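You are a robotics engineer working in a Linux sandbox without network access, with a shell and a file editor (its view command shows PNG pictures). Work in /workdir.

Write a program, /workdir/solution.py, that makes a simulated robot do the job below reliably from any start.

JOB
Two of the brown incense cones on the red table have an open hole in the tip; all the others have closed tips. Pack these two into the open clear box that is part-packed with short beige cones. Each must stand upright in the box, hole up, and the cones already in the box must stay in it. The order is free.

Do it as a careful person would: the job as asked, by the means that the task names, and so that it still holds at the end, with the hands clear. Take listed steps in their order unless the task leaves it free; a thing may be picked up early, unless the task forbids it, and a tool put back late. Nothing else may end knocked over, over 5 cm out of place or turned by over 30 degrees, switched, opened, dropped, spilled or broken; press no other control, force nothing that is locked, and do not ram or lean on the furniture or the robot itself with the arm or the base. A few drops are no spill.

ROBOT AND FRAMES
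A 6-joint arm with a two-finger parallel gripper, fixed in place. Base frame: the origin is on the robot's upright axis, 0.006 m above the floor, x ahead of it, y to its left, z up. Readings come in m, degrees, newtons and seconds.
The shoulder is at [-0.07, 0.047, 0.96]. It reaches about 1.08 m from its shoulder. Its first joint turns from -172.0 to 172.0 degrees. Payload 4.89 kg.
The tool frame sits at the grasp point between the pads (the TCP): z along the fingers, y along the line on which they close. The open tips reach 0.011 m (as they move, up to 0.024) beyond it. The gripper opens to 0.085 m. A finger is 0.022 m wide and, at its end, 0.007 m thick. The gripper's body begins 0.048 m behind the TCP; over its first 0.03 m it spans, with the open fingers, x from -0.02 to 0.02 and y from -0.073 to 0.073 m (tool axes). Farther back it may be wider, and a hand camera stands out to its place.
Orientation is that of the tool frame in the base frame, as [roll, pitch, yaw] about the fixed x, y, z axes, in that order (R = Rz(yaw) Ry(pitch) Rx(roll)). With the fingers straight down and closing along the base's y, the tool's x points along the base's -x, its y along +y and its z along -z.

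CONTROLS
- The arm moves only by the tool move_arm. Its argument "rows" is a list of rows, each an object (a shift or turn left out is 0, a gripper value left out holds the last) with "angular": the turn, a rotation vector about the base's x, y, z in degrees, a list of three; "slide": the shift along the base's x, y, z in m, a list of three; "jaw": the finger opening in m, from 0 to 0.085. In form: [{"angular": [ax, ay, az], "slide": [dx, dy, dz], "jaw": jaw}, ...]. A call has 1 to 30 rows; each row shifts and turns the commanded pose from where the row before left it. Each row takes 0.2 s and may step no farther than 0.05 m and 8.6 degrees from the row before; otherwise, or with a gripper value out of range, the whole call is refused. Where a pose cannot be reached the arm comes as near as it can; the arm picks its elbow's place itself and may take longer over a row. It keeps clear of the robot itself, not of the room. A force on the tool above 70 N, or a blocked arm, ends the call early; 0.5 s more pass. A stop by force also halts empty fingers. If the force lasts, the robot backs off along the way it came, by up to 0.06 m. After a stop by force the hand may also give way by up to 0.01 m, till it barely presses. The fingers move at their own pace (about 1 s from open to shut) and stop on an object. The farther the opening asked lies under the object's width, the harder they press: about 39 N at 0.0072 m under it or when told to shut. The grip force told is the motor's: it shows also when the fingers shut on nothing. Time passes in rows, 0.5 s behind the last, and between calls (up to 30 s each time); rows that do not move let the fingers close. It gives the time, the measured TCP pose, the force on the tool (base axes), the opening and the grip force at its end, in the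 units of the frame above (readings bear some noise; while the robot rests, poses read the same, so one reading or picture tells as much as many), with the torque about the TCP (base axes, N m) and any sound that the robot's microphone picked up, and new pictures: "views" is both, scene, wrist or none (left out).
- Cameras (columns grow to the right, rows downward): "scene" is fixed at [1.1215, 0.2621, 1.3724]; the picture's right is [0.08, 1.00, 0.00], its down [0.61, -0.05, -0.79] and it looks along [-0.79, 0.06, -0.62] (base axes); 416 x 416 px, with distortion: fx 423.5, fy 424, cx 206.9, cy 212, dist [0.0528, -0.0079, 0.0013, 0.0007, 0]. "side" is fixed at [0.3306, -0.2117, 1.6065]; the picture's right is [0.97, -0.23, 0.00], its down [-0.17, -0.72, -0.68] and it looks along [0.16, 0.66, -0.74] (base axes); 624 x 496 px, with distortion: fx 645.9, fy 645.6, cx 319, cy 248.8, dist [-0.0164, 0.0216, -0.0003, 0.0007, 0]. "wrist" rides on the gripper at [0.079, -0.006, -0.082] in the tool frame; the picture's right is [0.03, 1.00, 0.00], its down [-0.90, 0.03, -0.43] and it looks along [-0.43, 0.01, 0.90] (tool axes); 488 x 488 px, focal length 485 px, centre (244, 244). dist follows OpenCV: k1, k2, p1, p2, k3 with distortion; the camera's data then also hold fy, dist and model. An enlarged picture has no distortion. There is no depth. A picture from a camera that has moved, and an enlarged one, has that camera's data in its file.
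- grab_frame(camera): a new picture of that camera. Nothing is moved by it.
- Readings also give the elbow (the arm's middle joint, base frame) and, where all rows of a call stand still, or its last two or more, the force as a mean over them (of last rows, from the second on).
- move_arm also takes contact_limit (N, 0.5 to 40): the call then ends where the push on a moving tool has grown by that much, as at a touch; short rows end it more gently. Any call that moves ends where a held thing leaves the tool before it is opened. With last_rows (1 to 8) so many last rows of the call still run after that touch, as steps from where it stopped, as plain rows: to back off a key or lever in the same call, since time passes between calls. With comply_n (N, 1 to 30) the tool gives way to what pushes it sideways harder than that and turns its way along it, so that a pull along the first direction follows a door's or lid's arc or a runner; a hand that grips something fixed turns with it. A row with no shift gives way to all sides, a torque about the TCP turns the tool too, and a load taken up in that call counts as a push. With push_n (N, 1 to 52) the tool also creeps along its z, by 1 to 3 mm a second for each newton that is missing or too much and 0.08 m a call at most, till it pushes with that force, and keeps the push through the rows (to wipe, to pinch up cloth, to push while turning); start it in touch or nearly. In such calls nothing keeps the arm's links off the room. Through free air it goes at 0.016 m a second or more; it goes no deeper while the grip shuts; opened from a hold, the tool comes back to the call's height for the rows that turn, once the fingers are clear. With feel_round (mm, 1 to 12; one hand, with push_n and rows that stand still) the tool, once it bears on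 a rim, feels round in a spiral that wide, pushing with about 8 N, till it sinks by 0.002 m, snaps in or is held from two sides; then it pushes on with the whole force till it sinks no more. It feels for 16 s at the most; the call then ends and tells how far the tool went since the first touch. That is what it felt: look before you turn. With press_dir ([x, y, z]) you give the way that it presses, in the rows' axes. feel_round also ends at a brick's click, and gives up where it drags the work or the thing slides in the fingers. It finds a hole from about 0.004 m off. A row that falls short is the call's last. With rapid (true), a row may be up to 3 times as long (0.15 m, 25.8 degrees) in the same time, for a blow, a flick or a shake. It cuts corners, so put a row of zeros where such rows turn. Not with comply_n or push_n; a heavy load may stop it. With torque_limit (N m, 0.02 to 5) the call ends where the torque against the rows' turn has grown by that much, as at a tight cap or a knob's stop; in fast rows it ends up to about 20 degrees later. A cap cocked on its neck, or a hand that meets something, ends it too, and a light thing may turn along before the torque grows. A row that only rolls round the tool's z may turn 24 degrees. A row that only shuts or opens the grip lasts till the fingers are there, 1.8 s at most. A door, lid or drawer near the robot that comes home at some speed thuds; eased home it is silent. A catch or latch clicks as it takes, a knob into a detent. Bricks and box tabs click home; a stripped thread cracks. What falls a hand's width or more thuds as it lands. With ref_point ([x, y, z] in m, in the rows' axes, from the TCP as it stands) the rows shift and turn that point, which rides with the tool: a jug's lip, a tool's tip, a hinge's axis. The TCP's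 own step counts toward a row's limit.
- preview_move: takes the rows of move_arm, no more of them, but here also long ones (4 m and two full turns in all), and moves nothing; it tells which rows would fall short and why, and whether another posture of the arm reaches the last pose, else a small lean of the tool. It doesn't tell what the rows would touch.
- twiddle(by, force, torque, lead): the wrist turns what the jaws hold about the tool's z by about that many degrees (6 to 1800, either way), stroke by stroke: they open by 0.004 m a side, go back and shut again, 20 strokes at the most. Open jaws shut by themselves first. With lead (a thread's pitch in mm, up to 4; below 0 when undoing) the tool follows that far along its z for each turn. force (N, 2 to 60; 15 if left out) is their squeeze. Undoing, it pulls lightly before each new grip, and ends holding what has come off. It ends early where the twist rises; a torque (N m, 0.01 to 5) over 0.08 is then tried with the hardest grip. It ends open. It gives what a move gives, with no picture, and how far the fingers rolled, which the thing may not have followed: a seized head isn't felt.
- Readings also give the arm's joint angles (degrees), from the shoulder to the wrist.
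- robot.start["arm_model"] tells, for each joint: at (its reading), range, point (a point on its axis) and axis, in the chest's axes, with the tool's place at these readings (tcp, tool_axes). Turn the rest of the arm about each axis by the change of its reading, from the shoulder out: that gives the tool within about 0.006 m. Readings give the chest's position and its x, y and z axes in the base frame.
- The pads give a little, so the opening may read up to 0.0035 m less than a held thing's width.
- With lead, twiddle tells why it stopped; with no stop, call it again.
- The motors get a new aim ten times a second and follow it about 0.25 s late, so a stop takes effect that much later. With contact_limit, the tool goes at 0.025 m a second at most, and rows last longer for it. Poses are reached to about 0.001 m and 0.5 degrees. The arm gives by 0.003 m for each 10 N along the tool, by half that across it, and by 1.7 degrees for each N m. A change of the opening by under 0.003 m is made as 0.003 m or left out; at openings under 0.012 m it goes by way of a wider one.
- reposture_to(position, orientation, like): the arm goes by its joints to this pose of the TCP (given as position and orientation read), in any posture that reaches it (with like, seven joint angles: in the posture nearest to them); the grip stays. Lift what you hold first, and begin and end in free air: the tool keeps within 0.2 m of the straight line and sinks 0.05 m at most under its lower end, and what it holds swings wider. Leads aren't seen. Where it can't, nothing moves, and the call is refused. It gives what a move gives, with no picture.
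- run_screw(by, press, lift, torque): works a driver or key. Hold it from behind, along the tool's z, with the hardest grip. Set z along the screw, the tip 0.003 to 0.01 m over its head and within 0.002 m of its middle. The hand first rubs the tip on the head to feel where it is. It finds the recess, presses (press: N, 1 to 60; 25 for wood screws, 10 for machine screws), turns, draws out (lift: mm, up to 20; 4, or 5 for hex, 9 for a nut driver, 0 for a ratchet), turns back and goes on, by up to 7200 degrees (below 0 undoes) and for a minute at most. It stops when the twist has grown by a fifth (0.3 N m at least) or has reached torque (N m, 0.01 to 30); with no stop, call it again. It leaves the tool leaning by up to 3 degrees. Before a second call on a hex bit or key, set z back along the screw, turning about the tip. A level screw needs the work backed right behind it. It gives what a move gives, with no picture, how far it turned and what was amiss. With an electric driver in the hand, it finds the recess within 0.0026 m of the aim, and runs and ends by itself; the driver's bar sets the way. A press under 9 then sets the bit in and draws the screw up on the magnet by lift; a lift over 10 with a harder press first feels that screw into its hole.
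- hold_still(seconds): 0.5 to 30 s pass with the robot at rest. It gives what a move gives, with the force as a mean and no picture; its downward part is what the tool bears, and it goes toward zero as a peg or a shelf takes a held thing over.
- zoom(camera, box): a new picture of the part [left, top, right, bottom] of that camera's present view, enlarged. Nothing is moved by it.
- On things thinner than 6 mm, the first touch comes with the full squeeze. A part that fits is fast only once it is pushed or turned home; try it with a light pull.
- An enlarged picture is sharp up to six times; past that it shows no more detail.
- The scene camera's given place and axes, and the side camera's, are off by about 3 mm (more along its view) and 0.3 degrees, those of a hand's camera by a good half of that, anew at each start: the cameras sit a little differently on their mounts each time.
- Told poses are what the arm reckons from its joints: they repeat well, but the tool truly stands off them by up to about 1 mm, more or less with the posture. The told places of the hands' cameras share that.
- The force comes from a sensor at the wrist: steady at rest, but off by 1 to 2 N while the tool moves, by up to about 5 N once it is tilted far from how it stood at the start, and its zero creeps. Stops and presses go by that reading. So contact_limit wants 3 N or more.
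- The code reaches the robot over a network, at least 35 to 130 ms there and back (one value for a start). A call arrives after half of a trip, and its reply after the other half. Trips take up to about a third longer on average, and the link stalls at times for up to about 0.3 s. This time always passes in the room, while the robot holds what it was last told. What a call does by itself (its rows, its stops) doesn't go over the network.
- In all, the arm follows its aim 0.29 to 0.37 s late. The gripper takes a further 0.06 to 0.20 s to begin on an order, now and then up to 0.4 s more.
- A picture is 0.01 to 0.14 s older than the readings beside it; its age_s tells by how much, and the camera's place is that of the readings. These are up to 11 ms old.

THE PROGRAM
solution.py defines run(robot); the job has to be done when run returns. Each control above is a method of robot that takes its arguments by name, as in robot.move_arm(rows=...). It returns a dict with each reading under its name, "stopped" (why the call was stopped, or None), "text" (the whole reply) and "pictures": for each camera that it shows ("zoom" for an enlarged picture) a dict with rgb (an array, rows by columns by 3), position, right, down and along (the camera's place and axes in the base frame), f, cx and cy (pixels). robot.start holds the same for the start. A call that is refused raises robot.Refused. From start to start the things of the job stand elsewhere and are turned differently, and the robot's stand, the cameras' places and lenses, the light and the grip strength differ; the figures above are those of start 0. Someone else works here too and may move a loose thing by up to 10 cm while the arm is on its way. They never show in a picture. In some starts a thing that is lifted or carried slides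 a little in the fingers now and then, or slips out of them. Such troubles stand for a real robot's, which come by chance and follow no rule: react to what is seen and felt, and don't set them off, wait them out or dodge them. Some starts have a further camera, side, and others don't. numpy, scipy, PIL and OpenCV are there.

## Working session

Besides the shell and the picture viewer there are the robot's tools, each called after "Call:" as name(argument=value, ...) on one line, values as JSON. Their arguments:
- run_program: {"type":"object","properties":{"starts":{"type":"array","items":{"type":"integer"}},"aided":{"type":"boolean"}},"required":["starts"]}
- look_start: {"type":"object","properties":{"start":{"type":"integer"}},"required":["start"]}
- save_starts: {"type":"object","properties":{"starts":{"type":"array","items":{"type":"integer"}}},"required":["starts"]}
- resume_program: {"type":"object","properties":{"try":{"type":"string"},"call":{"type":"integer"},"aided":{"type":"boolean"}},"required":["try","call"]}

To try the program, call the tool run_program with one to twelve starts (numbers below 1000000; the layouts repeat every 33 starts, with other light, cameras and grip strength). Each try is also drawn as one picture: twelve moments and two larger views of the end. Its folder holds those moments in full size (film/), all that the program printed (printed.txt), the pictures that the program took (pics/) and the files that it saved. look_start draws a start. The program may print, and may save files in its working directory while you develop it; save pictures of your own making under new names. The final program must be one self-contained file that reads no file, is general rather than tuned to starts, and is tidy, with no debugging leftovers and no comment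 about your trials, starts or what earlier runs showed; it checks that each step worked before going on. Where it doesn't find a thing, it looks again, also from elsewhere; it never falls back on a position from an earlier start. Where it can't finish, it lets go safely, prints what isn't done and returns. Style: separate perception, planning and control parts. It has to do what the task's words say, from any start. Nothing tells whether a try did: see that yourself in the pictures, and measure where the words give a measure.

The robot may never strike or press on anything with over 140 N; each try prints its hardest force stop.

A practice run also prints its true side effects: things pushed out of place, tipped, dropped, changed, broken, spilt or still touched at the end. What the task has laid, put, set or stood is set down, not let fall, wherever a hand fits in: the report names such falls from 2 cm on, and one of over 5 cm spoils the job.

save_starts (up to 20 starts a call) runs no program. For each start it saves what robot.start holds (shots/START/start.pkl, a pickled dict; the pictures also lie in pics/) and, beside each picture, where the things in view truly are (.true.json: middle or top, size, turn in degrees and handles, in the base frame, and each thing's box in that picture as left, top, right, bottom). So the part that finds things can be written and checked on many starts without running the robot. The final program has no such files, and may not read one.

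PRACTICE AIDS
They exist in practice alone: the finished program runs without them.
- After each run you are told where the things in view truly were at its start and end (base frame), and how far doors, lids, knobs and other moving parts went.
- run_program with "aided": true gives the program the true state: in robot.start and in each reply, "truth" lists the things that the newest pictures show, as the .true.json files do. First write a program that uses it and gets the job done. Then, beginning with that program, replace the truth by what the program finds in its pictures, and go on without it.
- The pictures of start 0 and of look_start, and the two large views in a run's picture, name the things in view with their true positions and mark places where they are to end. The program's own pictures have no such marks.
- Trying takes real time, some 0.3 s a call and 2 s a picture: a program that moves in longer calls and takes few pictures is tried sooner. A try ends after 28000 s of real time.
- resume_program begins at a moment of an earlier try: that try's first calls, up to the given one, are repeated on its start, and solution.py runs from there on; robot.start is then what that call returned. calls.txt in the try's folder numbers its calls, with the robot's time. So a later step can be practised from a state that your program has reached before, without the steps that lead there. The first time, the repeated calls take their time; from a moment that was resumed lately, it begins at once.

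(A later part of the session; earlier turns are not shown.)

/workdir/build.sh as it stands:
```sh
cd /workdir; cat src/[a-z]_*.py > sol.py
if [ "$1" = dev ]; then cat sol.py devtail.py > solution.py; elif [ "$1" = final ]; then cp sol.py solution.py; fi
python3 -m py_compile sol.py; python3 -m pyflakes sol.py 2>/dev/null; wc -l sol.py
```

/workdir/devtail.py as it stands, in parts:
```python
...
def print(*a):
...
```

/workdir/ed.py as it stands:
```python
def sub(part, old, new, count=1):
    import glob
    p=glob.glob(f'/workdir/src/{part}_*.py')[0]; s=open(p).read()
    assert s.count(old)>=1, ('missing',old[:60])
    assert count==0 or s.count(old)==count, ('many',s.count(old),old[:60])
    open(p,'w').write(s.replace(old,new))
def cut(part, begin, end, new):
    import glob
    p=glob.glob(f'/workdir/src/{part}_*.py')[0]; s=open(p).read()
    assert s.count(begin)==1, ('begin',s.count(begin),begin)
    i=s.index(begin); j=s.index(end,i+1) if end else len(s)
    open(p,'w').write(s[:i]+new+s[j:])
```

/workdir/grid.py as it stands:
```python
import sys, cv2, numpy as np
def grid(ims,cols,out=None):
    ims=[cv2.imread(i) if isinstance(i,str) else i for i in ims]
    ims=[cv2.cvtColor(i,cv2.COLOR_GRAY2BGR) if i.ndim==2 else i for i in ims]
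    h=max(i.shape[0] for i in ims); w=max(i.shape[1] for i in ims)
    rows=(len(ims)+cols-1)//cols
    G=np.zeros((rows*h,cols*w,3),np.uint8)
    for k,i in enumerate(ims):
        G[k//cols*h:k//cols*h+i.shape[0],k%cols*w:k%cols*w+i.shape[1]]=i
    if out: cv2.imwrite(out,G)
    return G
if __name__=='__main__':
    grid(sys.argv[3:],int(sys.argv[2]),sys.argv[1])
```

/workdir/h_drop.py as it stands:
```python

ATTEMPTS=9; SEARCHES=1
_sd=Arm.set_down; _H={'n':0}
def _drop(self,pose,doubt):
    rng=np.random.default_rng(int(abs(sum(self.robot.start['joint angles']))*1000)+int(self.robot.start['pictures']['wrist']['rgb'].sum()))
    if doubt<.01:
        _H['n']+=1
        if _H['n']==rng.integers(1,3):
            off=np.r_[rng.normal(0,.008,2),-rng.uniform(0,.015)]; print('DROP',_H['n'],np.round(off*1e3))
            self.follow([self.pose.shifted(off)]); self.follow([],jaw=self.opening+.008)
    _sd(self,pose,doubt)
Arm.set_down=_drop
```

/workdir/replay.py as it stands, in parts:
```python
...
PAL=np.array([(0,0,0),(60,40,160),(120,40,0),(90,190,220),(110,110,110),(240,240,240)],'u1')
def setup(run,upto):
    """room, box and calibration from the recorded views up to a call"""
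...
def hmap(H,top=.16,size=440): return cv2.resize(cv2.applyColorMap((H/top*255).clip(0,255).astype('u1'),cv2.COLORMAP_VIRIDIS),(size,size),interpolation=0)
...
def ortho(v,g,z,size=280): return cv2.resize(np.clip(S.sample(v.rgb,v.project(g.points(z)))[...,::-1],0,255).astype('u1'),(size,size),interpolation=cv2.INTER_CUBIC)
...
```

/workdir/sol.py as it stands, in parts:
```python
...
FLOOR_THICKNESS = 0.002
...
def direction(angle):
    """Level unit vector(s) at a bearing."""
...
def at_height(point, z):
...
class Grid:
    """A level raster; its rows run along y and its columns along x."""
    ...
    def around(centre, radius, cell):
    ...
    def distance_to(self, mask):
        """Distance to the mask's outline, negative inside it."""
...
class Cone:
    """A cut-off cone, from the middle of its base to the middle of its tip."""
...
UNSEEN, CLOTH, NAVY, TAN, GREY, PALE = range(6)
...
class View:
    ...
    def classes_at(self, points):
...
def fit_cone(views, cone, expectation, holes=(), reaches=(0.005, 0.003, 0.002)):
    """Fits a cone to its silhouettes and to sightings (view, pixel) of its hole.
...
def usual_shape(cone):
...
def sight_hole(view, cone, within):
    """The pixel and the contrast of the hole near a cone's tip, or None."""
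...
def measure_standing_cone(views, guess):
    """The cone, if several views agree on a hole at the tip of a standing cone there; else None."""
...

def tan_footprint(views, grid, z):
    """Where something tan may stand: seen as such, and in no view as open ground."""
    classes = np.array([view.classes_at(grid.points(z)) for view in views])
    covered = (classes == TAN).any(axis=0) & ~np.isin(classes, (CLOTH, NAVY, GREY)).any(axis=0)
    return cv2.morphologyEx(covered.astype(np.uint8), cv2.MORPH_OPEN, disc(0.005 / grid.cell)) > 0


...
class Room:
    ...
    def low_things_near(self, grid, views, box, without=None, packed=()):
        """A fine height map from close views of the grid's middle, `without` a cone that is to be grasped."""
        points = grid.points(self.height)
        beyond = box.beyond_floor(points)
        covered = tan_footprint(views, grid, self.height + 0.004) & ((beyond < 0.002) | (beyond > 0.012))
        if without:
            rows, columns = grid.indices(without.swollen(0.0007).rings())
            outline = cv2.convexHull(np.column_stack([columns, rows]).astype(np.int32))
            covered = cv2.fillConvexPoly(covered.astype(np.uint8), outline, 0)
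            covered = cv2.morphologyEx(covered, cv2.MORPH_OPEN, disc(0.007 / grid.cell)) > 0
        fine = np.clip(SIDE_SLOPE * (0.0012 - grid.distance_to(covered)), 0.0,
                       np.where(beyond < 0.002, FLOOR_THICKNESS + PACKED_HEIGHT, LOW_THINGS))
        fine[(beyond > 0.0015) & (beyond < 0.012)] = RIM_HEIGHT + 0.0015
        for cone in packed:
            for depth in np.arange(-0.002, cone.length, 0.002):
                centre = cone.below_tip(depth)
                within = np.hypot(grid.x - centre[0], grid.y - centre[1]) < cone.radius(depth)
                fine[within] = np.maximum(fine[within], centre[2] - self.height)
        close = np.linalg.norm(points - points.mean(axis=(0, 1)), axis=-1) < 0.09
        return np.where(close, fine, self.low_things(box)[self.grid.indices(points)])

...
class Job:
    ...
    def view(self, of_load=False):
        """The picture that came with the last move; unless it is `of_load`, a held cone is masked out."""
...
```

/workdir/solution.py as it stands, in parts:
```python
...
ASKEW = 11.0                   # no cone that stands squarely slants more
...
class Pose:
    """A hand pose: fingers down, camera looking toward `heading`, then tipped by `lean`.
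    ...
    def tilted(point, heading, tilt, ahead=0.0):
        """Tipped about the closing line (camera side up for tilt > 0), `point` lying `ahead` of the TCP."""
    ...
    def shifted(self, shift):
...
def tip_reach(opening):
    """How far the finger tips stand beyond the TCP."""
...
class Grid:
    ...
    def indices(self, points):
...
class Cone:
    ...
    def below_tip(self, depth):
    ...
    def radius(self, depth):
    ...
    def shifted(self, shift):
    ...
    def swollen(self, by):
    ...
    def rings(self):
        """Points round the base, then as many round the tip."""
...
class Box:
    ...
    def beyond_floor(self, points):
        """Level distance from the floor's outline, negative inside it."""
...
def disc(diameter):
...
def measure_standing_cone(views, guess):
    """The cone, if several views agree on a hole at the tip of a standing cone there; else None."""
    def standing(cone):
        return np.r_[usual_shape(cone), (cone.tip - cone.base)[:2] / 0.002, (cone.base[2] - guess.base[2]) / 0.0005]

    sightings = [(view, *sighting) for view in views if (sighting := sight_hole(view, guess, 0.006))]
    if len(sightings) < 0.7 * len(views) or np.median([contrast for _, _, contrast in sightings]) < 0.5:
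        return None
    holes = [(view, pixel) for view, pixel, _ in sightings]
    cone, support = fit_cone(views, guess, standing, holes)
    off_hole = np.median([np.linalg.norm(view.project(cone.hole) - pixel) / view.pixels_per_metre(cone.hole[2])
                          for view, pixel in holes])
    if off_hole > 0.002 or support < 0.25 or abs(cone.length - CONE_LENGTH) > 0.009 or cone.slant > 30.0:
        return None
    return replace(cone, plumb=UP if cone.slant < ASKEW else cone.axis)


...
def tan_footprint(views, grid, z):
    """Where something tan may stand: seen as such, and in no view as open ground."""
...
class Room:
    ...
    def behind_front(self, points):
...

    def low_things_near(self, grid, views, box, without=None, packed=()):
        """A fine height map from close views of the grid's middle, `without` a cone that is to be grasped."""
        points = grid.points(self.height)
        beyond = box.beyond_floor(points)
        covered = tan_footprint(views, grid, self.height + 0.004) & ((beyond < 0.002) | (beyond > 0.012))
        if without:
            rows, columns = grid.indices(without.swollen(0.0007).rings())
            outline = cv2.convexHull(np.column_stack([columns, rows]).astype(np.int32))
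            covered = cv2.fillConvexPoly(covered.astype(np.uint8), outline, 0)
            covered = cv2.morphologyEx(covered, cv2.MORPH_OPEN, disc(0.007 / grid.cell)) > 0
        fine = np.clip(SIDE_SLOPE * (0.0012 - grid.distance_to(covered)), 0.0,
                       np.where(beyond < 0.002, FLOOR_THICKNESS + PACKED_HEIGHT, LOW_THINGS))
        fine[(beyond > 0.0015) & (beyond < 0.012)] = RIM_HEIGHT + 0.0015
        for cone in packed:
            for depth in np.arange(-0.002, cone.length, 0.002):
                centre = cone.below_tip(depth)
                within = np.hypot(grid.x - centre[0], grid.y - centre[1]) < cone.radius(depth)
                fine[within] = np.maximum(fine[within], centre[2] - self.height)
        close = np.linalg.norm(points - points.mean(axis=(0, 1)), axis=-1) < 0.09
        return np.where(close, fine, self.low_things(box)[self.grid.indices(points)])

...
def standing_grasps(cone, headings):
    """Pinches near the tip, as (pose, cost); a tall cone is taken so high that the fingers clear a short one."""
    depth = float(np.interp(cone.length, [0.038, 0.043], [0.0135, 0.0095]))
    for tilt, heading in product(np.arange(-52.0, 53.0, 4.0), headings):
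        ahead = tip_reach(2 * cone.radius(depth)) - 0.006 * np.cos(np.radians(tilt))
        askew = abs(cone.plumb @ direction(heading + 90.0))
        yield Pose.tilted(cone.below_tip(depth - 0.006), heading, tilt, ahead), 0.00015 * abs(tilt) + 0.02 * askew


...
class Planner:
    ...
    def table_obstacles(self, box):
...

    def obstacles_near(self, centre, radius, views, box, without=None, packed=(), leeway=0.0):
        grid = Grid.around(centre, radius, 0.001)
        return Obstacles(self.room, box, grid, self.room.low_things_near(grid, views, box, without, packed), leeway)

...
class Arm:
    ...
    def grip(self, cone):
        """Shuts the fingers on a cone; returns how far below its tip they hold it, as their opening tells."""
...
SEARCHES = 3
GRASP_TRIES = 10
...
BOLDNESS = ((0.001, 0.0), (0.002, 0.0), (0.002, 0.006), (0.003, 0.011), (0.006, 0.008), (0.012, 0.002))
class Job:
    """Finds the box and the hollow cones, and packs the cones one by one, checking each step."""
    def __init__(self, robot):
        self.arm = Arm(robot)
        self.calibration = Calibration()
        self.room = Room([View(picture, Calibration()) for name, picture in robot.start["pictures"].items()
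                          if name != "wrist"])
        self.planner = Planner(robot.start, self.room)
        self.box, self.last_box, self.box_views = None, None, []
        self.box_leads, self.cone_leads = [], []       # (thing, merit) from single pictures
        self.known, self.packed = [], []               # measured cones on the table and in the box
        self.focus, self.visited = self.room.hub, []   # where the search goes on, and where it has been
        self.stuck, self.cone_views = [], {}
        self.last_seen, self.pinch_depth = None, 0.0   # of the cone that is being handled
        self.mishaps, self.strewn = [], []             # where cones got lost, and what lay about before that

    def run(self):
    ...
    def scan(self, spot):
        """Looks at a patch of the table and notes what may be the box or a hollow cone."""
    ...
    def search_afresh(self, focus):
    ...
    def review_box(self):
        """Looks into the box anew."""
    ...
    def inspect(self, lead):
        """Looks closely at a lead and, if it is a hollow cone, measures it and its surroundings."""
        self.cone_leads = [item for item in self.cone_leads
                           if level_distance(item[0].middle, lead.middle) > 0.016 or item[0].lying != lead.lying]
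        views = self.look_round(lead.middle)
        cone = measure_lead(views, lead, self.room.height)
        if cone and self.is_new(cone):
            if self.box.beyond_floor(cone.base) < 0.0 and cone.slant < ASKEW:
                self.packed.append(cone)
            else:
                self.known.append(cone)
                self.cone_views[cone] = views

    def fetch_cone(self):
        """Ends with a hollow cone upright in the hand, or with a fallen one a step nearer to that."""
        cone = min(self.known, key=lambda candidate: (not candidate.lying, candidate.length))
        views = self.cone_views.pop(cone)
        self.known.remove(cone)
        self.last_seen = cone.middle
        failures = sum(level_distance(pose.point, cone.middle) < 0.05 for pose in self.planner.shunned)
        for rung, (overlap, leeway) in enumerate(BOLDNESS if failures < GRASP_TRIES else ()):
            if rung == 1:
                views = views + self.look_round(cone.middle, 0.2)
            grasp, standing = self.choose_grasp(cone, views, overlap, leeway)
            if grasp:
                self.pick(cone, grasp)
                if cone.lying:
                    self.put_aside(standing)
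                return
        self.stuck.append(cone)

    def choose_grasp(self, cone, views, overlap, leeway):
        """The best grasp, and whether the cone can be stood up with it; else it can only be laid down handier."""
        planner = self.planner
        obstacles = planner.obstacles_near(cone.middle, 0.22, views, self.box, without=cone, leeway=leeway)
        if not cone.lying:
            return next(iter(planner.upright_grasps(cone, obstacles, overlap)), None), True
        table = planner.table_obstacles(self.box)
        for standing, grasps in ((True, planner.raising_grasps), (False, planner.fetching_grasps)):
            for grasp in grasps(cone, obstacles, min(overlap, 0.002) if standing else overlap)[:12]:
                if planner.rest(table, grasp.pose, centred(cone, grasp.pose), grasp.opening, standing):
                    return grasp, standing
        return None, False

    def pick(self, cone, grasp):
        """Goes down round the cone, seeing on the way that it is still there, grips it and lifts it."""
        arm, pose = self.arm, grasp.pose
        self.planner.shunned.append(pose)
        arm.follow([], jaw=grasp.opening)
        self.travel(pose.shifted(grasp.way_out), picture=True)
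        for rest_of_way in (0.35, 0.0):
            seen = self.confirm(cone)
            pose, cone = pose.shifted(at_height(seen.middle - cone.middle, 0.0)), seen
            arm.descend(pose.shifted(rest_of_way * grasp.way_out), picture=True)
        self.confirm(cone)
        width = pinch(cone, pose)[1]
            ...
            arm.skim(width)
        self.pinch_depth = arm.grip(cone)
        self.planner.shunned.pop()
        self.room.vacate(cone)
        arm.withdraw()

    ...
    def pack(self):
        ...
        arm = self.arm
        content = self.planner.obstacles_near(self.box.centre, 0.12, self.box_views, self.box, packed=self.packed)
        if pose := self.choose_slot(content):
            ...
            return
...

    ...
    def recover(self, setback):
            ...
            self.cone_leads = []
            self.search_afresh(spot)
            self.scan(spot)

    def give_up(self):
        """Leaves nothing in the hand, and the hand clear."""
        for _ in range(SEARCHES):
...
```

View /workdir/my/g.png

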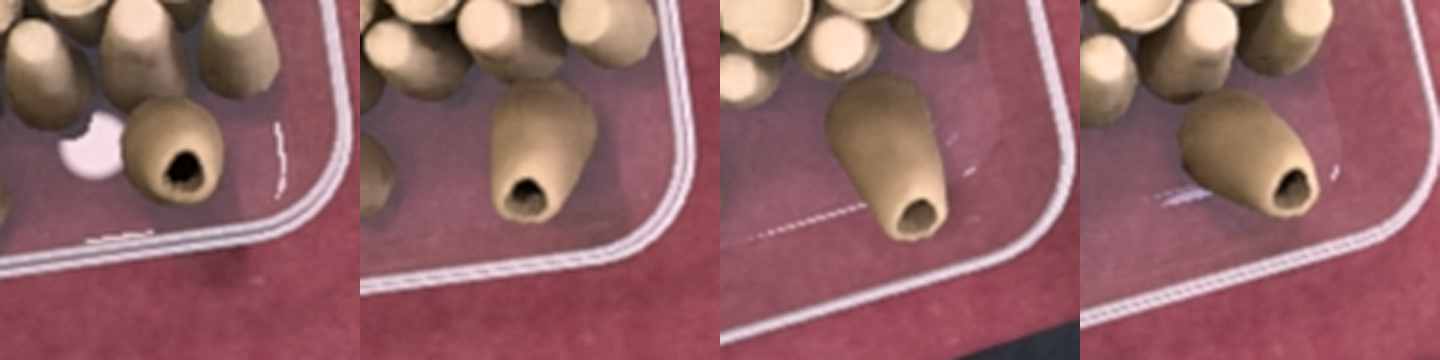

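```bash
cd /workdir && cat > t8.py <<'E'
from replay import *
import time
st,rec,V,box,room,pl=setup('030_start4',70)
vs=[V[i] for i in (67,68,69,70)]
g=S.Cone(np.array([.6594,.2643,room.height]),np.array([.6594,.2643,room.height+.043]))
sight=[(v,*s) for v in vs if (s:=S.sight_hole(v,g,.006))]; holes=[(v,p) for v,p,_ in sight]
def standing(c): return np.r_[S.usual_shape(c),(c.tip-c.base)[:2]/.002,(c.base[2]-g.base[2])/.0005]
def leaning(c): return np.r_[S.usual_shape(c),(c.lowest-g.base[2])/.001]
t=time.time(); c,s=S.fit_cone(vs,g,standing,holes); print(c.slant,s,c.length,time.time()-t)
for reaches in ((.008,.005,.003,.002),(.012,.008,.005,.003,.002)):
    c2,s=S.fit_cone(vs,c,leaning,holes,reaches); print(reaches,c2.slant,s,c2.length,c2.middle*1e3,c2.base_radius)
for a in range(0,360,60):
    c2,s=S.fit_cone(vs,S.replace(c,base=S.at_height(c.tip,c.base[2]+.005)+.018*S.direction(a)),leaning,holes); print(a,c2.slant,s,c2.length,c2.middle*1e3)
E
python3 t8.py
```

```text
8.657325365075142 0.3958333333333333 0.0453305848657282 0.11681199073791504
(0.008, 0.005, 0.003, 0.002) 21.261315505982985 0.875 0.03830788375870614 [663.  268.9 785.7] 0.011538855828490034
(0.012, 0.008, 0.005, 0.003, 0.002) 21.232004973667895 0.8854166666666666 0.03826581413691696 [663.  268.9 785.7] 0.01154959318971201
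0 34.95117037954658 0.3489583333333333 0.04405644436898419 [668.1 270.5 785. ]
60 21.241986627535894 0.8697916666666666 0.038260692602542695 [663.  268.9 785.7]
120 46.13392444297336 0.203125 0.05023137740588806 [655.9 278.7 786.2]
180 26.164195803285235 0.18229166666666666 0.04287867080802607 [654.  268.8 784.1]
240 25.98322999538931 0.11979166666666667 0.04374598170392613 [654.9 258.1 784.4]
300 31.73930286287947 0.203125 0.04443543326527816 [668.9 262.3 785.1]
```

```bash
cd /workdir && cat > e1.py <<'E'
from ed import *
sub('b','''    """The cone, if several views agree on a hole at the tip of a standing cone there; else None."""
    def standing(cone):
        return np.r_[usual_shape(cone), (cone.tip - cone.base)[:2] / 0.002, (cone.base[2] - guess.base[2]) / 0.0005]
''','''    """The cone, if several views agree on a hole at the tip of a cone that stands or leans there; else None."""
    def standing(cone):
        return np.r_[usual_shape(cone), (cone.tip - cone.base)[:2] / 0.002, (cone.base[2] - guess.base[2]) / 0.0005]

    def leaning(cone):
        return np.r_[usual_shape(cone), (cone.lowest - guess.base[2]) / 0.002]
''')
sub('b','''    cone, support = fit_cone(views, guess, standing, holes)
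''','''    cone, support = fit_cone(views, guess, standing, holes)
    if support < 0.6:
        refit = fit_cone(views, cone, leaning, holes, reaches=(0.012, 0.008, 0.005, 0.003, 0.002))
        if refit[1] > max(support + 0.2, 0.6):
            cone, support = refit
''')
sub('b',"> 0.009 or cone.slant > 30.0:","> 0.009 or cone.lying:")
sub('c','''        ahead = tip_reach(2 * cone.radius(depth)) - 0.006 * np.cos(np.radians(tilt))
        askew = abs(cone.plumb @ direction(heading + 90.0))
        yield Pose.tilted(cone.below_tip(depth - 0.006), heading, tilt, ahead), 0.00015 * abs(tilt) + 0.02 * askew
''','''        off_axis = tilt - np.degrees(np.arcsin(cone.plumb @ direction(heading)))
        ahead = tip_reach(2 * cone.radius(depth)) - 0.006 * np.cos(np.radians(off_axis))
        askew = abs(cone.plumb @ direction(heading + 90.0))
        yield Pose.tilted(cone.below_tip(depth - 0.006), heading, tilt, ahead), 0.00015 * abs(off_axis) + 0.02 * askew
''')
sub('e','''            if self.box.beyond_floor(cone.base) < 0.0 and cone.slant < ASKEW:
                self.packed.append(cone)
            else:
                self.known.append(cone)
                self.cone_views[cone] = views
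''','''            self.known.append(cone)
            self.cone_views[cone] = views
''')
sub('e','''        """Ends with a hollow cone upright in the hand, or with a fallen one a step nearer to that."""
''','''        """Ends with a hollow cone upright in the hand, or with a fallen one a step nearer to that.

        A cone that has landed upright in the box is taken too, to be set down properly, unless it is hemmed in.
        """
''')
sub('e','''        for rung, (overlap, leeway) in enumerate(BOLDNESS if failures < GRASP_TRIES else ()):
''','''        in_place = self.box.beyond_floor(cone.base) < 0.0 and cone.slant < ASKEW
        ladder = () if failures >= GRASP_TRIES else BOLDNESS[:2] if in_place else BOLDNESS
        for rung, (overlap, leeway) in enumerate(ladder):
''')
sub('e',"        self.stuck.append(cone)\n","        (self.packed if in_place else self.stuck).append(cone)\n")
sub('e',"planner.obstacles_near(cone.middle, 0.22, views, self.box, without=cone, leeway=leeway)","planner.obstacles_near(cone.middle, 0.22, views, self.box, cone, self.packed, leeway)")
sub('e',"self.box_views, self.box, packed=self.packed)","self.box_views, self.box, self.taken, self.packed)")
sub('e',"        self.last_seen, self.pinch_depth = None, 0.0   # of the cone that is being handled\n","        self.last_seen, self.pinch_depth = None, 0.0   # of the cone that is being handled\n        self.taken = None                              # that cone as it was before it was lifted\n")
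sub('e',"        self.pinch_depth = arm.grip(cone)\n","        self.taken, self.pinch_depth = cone, arm.grip(cone)\n")
sub('e','''            self.search_afresh(spot)
            self.scan(spot)
''','''            self.search_afresh(spot)
            self.scan(spot)
            if isinstance(setback, Dropped) and self.box and self.box.beyond_floor(spot) < 0.05:
                self.review_box()
''')
sub('c',"views, box, without=None, packed=(), leeway=0.0):","views, box, without, packed, leeway=0.0):")
cut('b','    def low_things_near(','        fine = np.clip(SIDE','''    def low_things_near(self, grid, views, box, without, packed):
        """A fine height map from close views of the grid's middle, `without` the cone that is being handled."""
        points = grid.points(self.height)
        beyond = box.beyond_floor(points)
        covered = tan_footprint(views, grid, self.height + 0.004) & ((beyond < 0.002) | (beyond > 0.012))
        rows, columns = grid.indices(without.swollen(0.0007).rings())
        outline = cv2.convexHull(np.column_stack([columns, rows]).astype(np.int32))
        covered = cv2.fillConvexPoly(covered.astype(np.uint8), outline, 0)
        covered = cv2.morphologyEx(covered, cv2.MORPH_OPEN, disc(0.007 / grid.cell)) > 0
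''')
E
python3 e1.py && sh build.sh dev && cat h_drop.py >> solution.py && sed -i 's/^ATTEMPTS=9; SEARCHES=1/ATTEMPTS=12; SEARCHES=1/' solution.py && tail -14 solution.py
```

```text
1949 sol.py
    s = ' '.join(map(str, a)); _say('PRINT', s)
    builtins.print(s.replace('Setback: the cone has slipped out of the fingers.', 'slip').replace('Setback: the cone is not where it was.', 'moved').replace('Setback: the hand met something on its way down.', 'met').replace('Setback: the cone has slid in the fingers.', 'slid').replace('Both hollow cones stand in the box, hole up.', 'DONE'), end=' ')

ATTEMPTS=12; SEARCHES=1
_sd=Arm.set_down; _H={'n':0}
def _drop(self,pose,doubt):
    rng=np.random.default_rng(int(abs(sum(self.robot.start['joint angles']))*1000)+int(self.robot.start['pictures']['wrist']['rgb'].sum()))
    if doubt<.01:
        _H['n']+=1
        if _H['n']==rng.integers(1,3):
            off=np.r_[rng.normal(0,.008,2),-rng.uniform(0,.015)]; print('DROP',_H['n'],np.round(off*1e3))
            self.follow([self.pose.shifted(off)]); self.follow([],jaw=self.opening+.008)
    _sd(self,pose,doubt)
Arm.set_down=_drop
```

```bash
cd /workdir && ls runs | sed 's/_.*//' | uniq -c | tr '\n' ' '; ls runs/*/rec.pkl | wc -l; cat > t9.py <<'E'
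from replay import *
import re,sys,glob,os
for d in sorted(glob.glob('runs/'+sys.argv[1]+'*/rec.pkl')):
    run=d.split('/')[1]
    try: st,rec,V,box,room,pl=setup(run,30)
    except Exception as e: print(run,'skip',e); continue
    out=[]
    for l in open(f'runs/{run}/log.txt'):
        if 'measure_standing_cone' in l and '-> Cone' in l:
            n=int(l.split()[0][1:]); q=re.search(r'b=(\[.*?\]) d=(\[.*?\]) r=(.*?)/(.*?)\)',l); b=np.array(eval(q[1]))/1e3; tip=b+np.array(eval(q[2]))/1e3
            vs=[V[i] for i in sorted(V) if i<=n][-4:]
            g=S.Cone(S.at_height(tip,b[2]),tip)
            log=[]; f=S.fit_cone
            def ff(*a,**k): r=f(*a,**k); log.append(r); return r
            S.fit_cone=ff; c=S.measure_standing_cone(vs,g); S.fit_cone=f
            if len(log)>1: out.append(f'#{n} {log[0][1]:.2f}/{log[0][0].slant:.0f}>{log[1][1]:.2f}/{log[1][0].slant:.0f}')
    # content
    n=int([l for l in open(f'runs/{run}/log.txt') if ' fit_box ' in l][0].split()[0][1:])
    vs=[V[i] for i in sorted(V) if i<=n][-7:]; G=S.Grid.around(box.centre,.12,.001)
    cov=S.tan_footprint(vs,G,room.height+.004)&(box.beyond_floor(G.points(0))<.002)
    op=cv2.morphologyEx(cov.astype('u1'),cv2.MORPH_OPEN,S.disc(7))>0
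    print(run,out,cov.sum(),cov.sum()-op.sum(),round(G.distance_to(op)[cov].max()*1e3,1),flush=True)
E
python3 t9.py 029 > my/a.txt & python3 t9.py 01[5-9] > my/b.txt; wait; cat my/a.txt my/b.txt
```

```text
      1 003       1 004       3 005      10 006       1 007       1 008       1 009       3 010       3 011       1 012       1 013       6 014       1 015       1 016       1 017       5 018      12 019       1 020       1 021       1 022       1 023       1 024       1 025       1 026       1 027       1 028      12 029       6 030 54
029_start1 [] 3973 24 0.5
029_start12 [] 3860 49 2.5
029_start18 [] 4064 33 0.5
029_start2 [] 3883 44 0.9
029_start24 [] 3941 28 0.5
029_start27 [] 4013 36 0.9
029_start28 [] 3937 21 0.5
029_start30 [] 3990 18 0.5
029_start31 [] 3786 41 0.9
029_start4 [] 4011 17 0.9
029_start5 [] 3303 121 4.5
029_start9 [] 3972 17 0.5
018_start10 [] 4053 24 0.5
018_start20 [] 3871 41 1.7
018_start26 [] 3955 26 0.5
018_start7 [] 3934 36 0.9
018_start8 [] 4033 26 0.5
019_start11 [] 3996 22 0.5
019_start14 [] 3939 29 0.5
019_start15 [] 4068 20 0.5
019_start16 [] 3512 196 5.2
019_start17 [] 3402 162 6.2
019_start21 [] 3979 31 1.5
019_start22 [] 3919 34 0.9
019_start23 [] 3927 35 0.9
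019_start29 [] 4154 25 0.9
019_start3 [] 3993 33 0.9
019_start32 [] 4016 24 0.5
019_start6 [] 3338 236 14.4
```

```bash
cd /workdir && cat > t9.py <<'E'
from replay import *
import re,sys
rows=[]
for run in sys.argv[1:]:
    st,rec,V,box,room,pl=setup(run,30)
    n=int([l for l in open(f'runs/{run}/log.txt') if ' fit_box ' in l][0].split()[0][1:])
    vs=[V[i] for i in sorted(V) if i<=n][-7:]; G=S.Grid.around(box.centre,.075,.001)
    cov=S.tan_footprint(vs,G,room.height+.004)&(box.beyond_floor(G.points(0))<.002)
    G2=S.Grid.around(box.centre,.075,.0005)
    rows.append(np.hstack([ortho(vs[0],G2,room.height+.004,250),hmap(cov*.1,size=250)]+[cv2.resize(PAL[v.classes_at(G2.points(room.height+.004))],(250,250),interpolation=0) for v in vs[:7:2]]))
cv2.imwrite('my/g.png',np.vstack(rows))
E
python3 t9.py 019_start6 029_start5 019_start17
```

```text
(no output)
```

View /workdir/my/g.png

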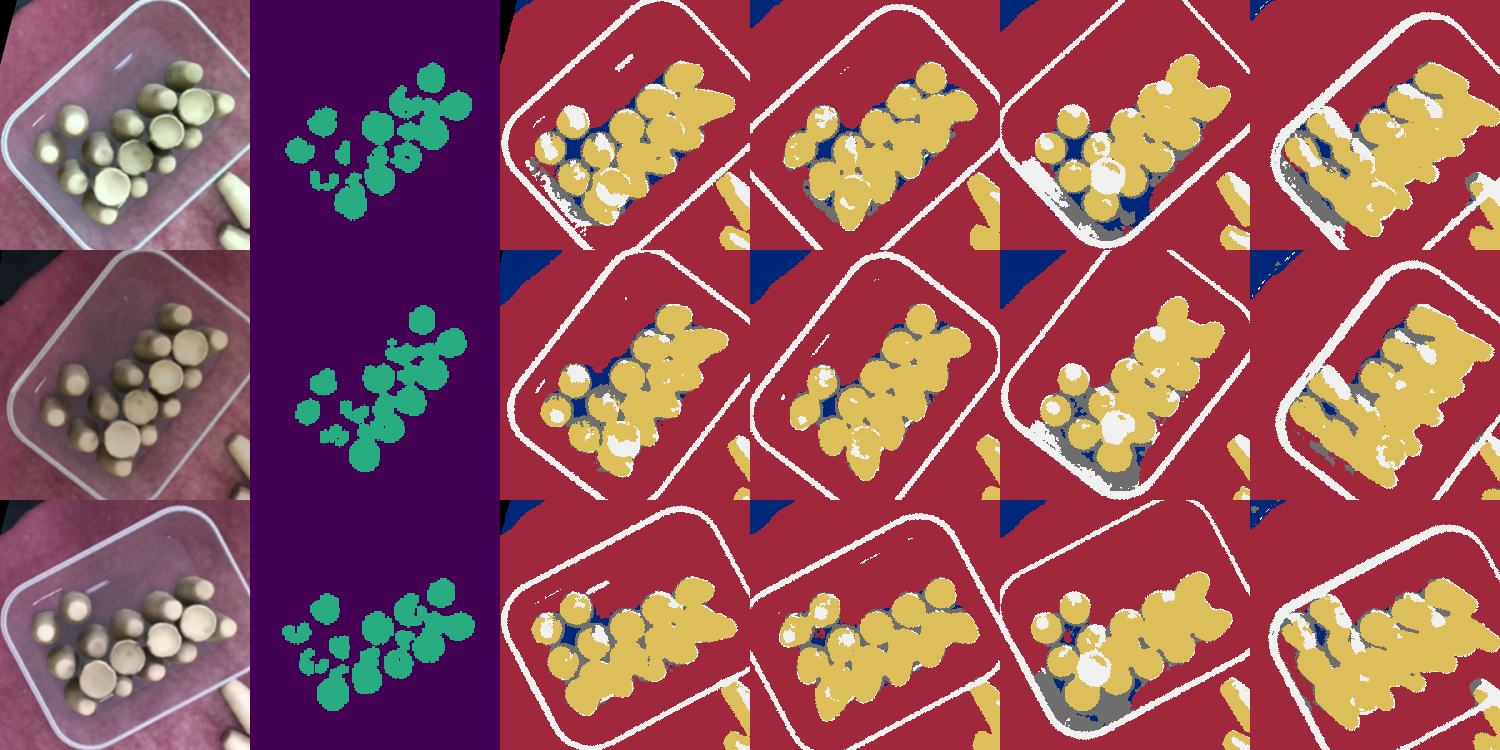

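```bash
cd /workdir && cat > e1.py <<'E'
from ed import *
cut('b','def tan_footprint(','    return cv2.morphologyEx(covered','''def tan_footprint(views, grid, z, veiled):
    """Where something tan may stand: seen as such, and in no view as open ground.

    A clear wall dulls what is behind it, so in `veiled` cells a dull colour counts only if many views show it.
    """
    classes = np.array([view.classes_at(grid.points(z)) for view in views])
    dull = np.isin(classes, (NAVY, GREY)).mean(axis=0) > 0.45 * veiled
    covered = (classes == TAN).any(axis=0) & ~(classes == CLOTH).any(axis=0) & ~dull
''')
sub('b',"tan_footprint(views, grid, self.height + 0.004) & ((beyond < 0.002) | (beyond > 0.012))","tan_footprint(views, grid, self.height + 0.004, inside) & (inside | (beyond > 0.012))")
sub('b',"        beyond = box.beyond_floor(points)\n","        beyond = box.beyond_floor(points)\n        inside = beyond < 0.002\n")
sub('b',"np.where(beyond < 0.002, FLOOR_THICKNESS","np.where(inside, FLOOR_THICKNESS")
E
python3 e1.py; sh build.sh; cat > t9.py <<'E'
from replay import *
import re,sys
rows=[]
for run in sys.argv[1:]:
    st,rec,V,box,room,pl=setup(run,30)
    L=[l for l in open(f'runs/{run}/log.txt') if ' fit_box ' in l]
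    n=int(L[0].split()[0][1:]); n2=int([l for l in L[1:] if re.search(r'\[\S+, \S+, \S+, \S+\]\]',l)][0].split()[0][1:])
    G=S.Grid.around(box.centre,.075,.001); ins=box.beyond_floor(G.points(0))<.002; col=[]
    for vs in ([V[i] for i in sorted(V) if i<=n][-7:],[V[i] for i in sorted(V) if i<=n2][-4:]):
        old=S.tan_footprint(vs,G,room.height+.004,False)&ins; new=cv2.morphologyEx((S.tan_footprint(vs,G,room.height+.004,ins)&ins).astype('u1'),cv2.MORPH_OPEN,S.disc(7))>0
        col.append(hmap(.02*ins+old*.04+new*.09,size=250))
    rows.append(np.vstack(col))
cv2.imwrite('my/g.png',np.hstack(rows))
E
python3 t9.py 019_start6 029_start5 019_start17 019_start16 029_start1 029_start12
```

```text
1954 sol.py
```

View /workdir/my/g.png

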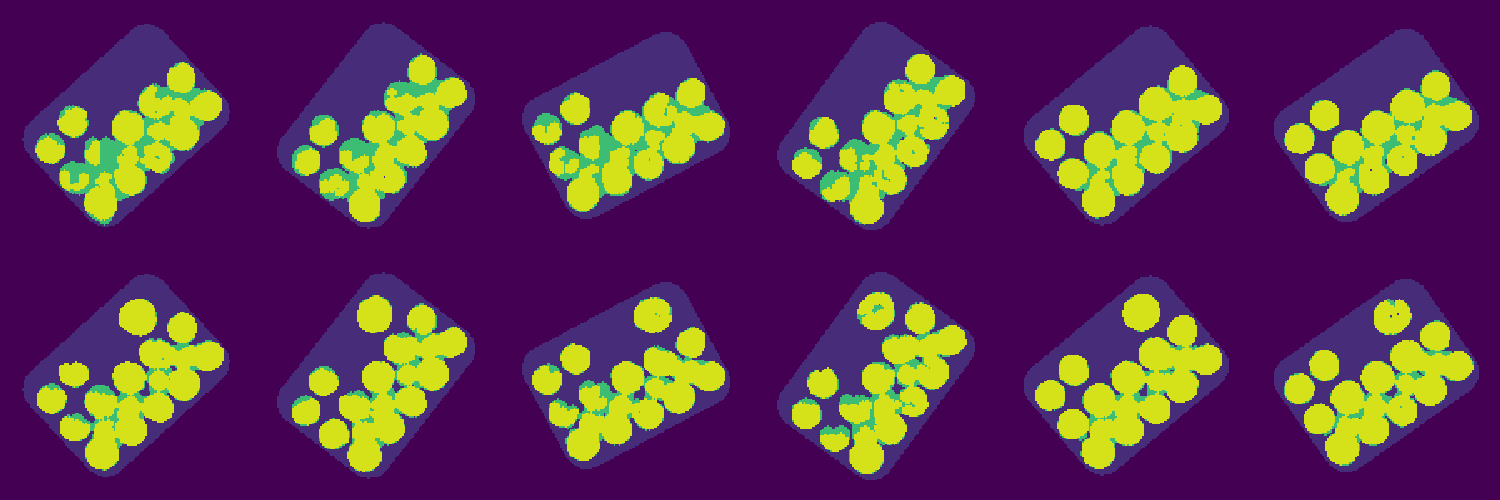

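```bash
cd /workdir && cat > h_box.py <<'E'

ATTEMPTS=12; SEARCHES=1
_pk0=Job.pack; _B={'n':0}
def _pack(self):
    st=self.arm.robot.start
    rng=np.random.default_rng(int(st['pictures']['wrist']['rgb'].sum()))
    _B['n']+=1
    if _B['n']==rng.integers(1,3):
        for _ in range(200):
            d=rng.uniform(.02,.10)*direction(rng.uniform(0,360))
            if self.room.behind_front(self.box.centre+d)>.05 and self.planner.table_obstacles(None).from_tall[self.room.grid.indices(self.box.centre+d)]>.1: break
        print('SHIFT',_B['n'],np.round(d*1e3))
        import copy
        self.box=self.last_box=replace(self.box,centre=self.box.centre+d)
        self.packed=[c.shifted(d) for c in self.packed]
        self.box_views=[copy.copy(v) for v in self.box_views]
        for v in self.box_views: v.told_origin=v.told_origin+d
    _pk0(self)
Job.pack=_pack
E
sed -i 's/^ATTEMPTS=9/ATTEMPTS=12/' h_drop.py; sh build.sh dev && cat h_drop.py >> solution.py
```

```text
1954 sol.py
```

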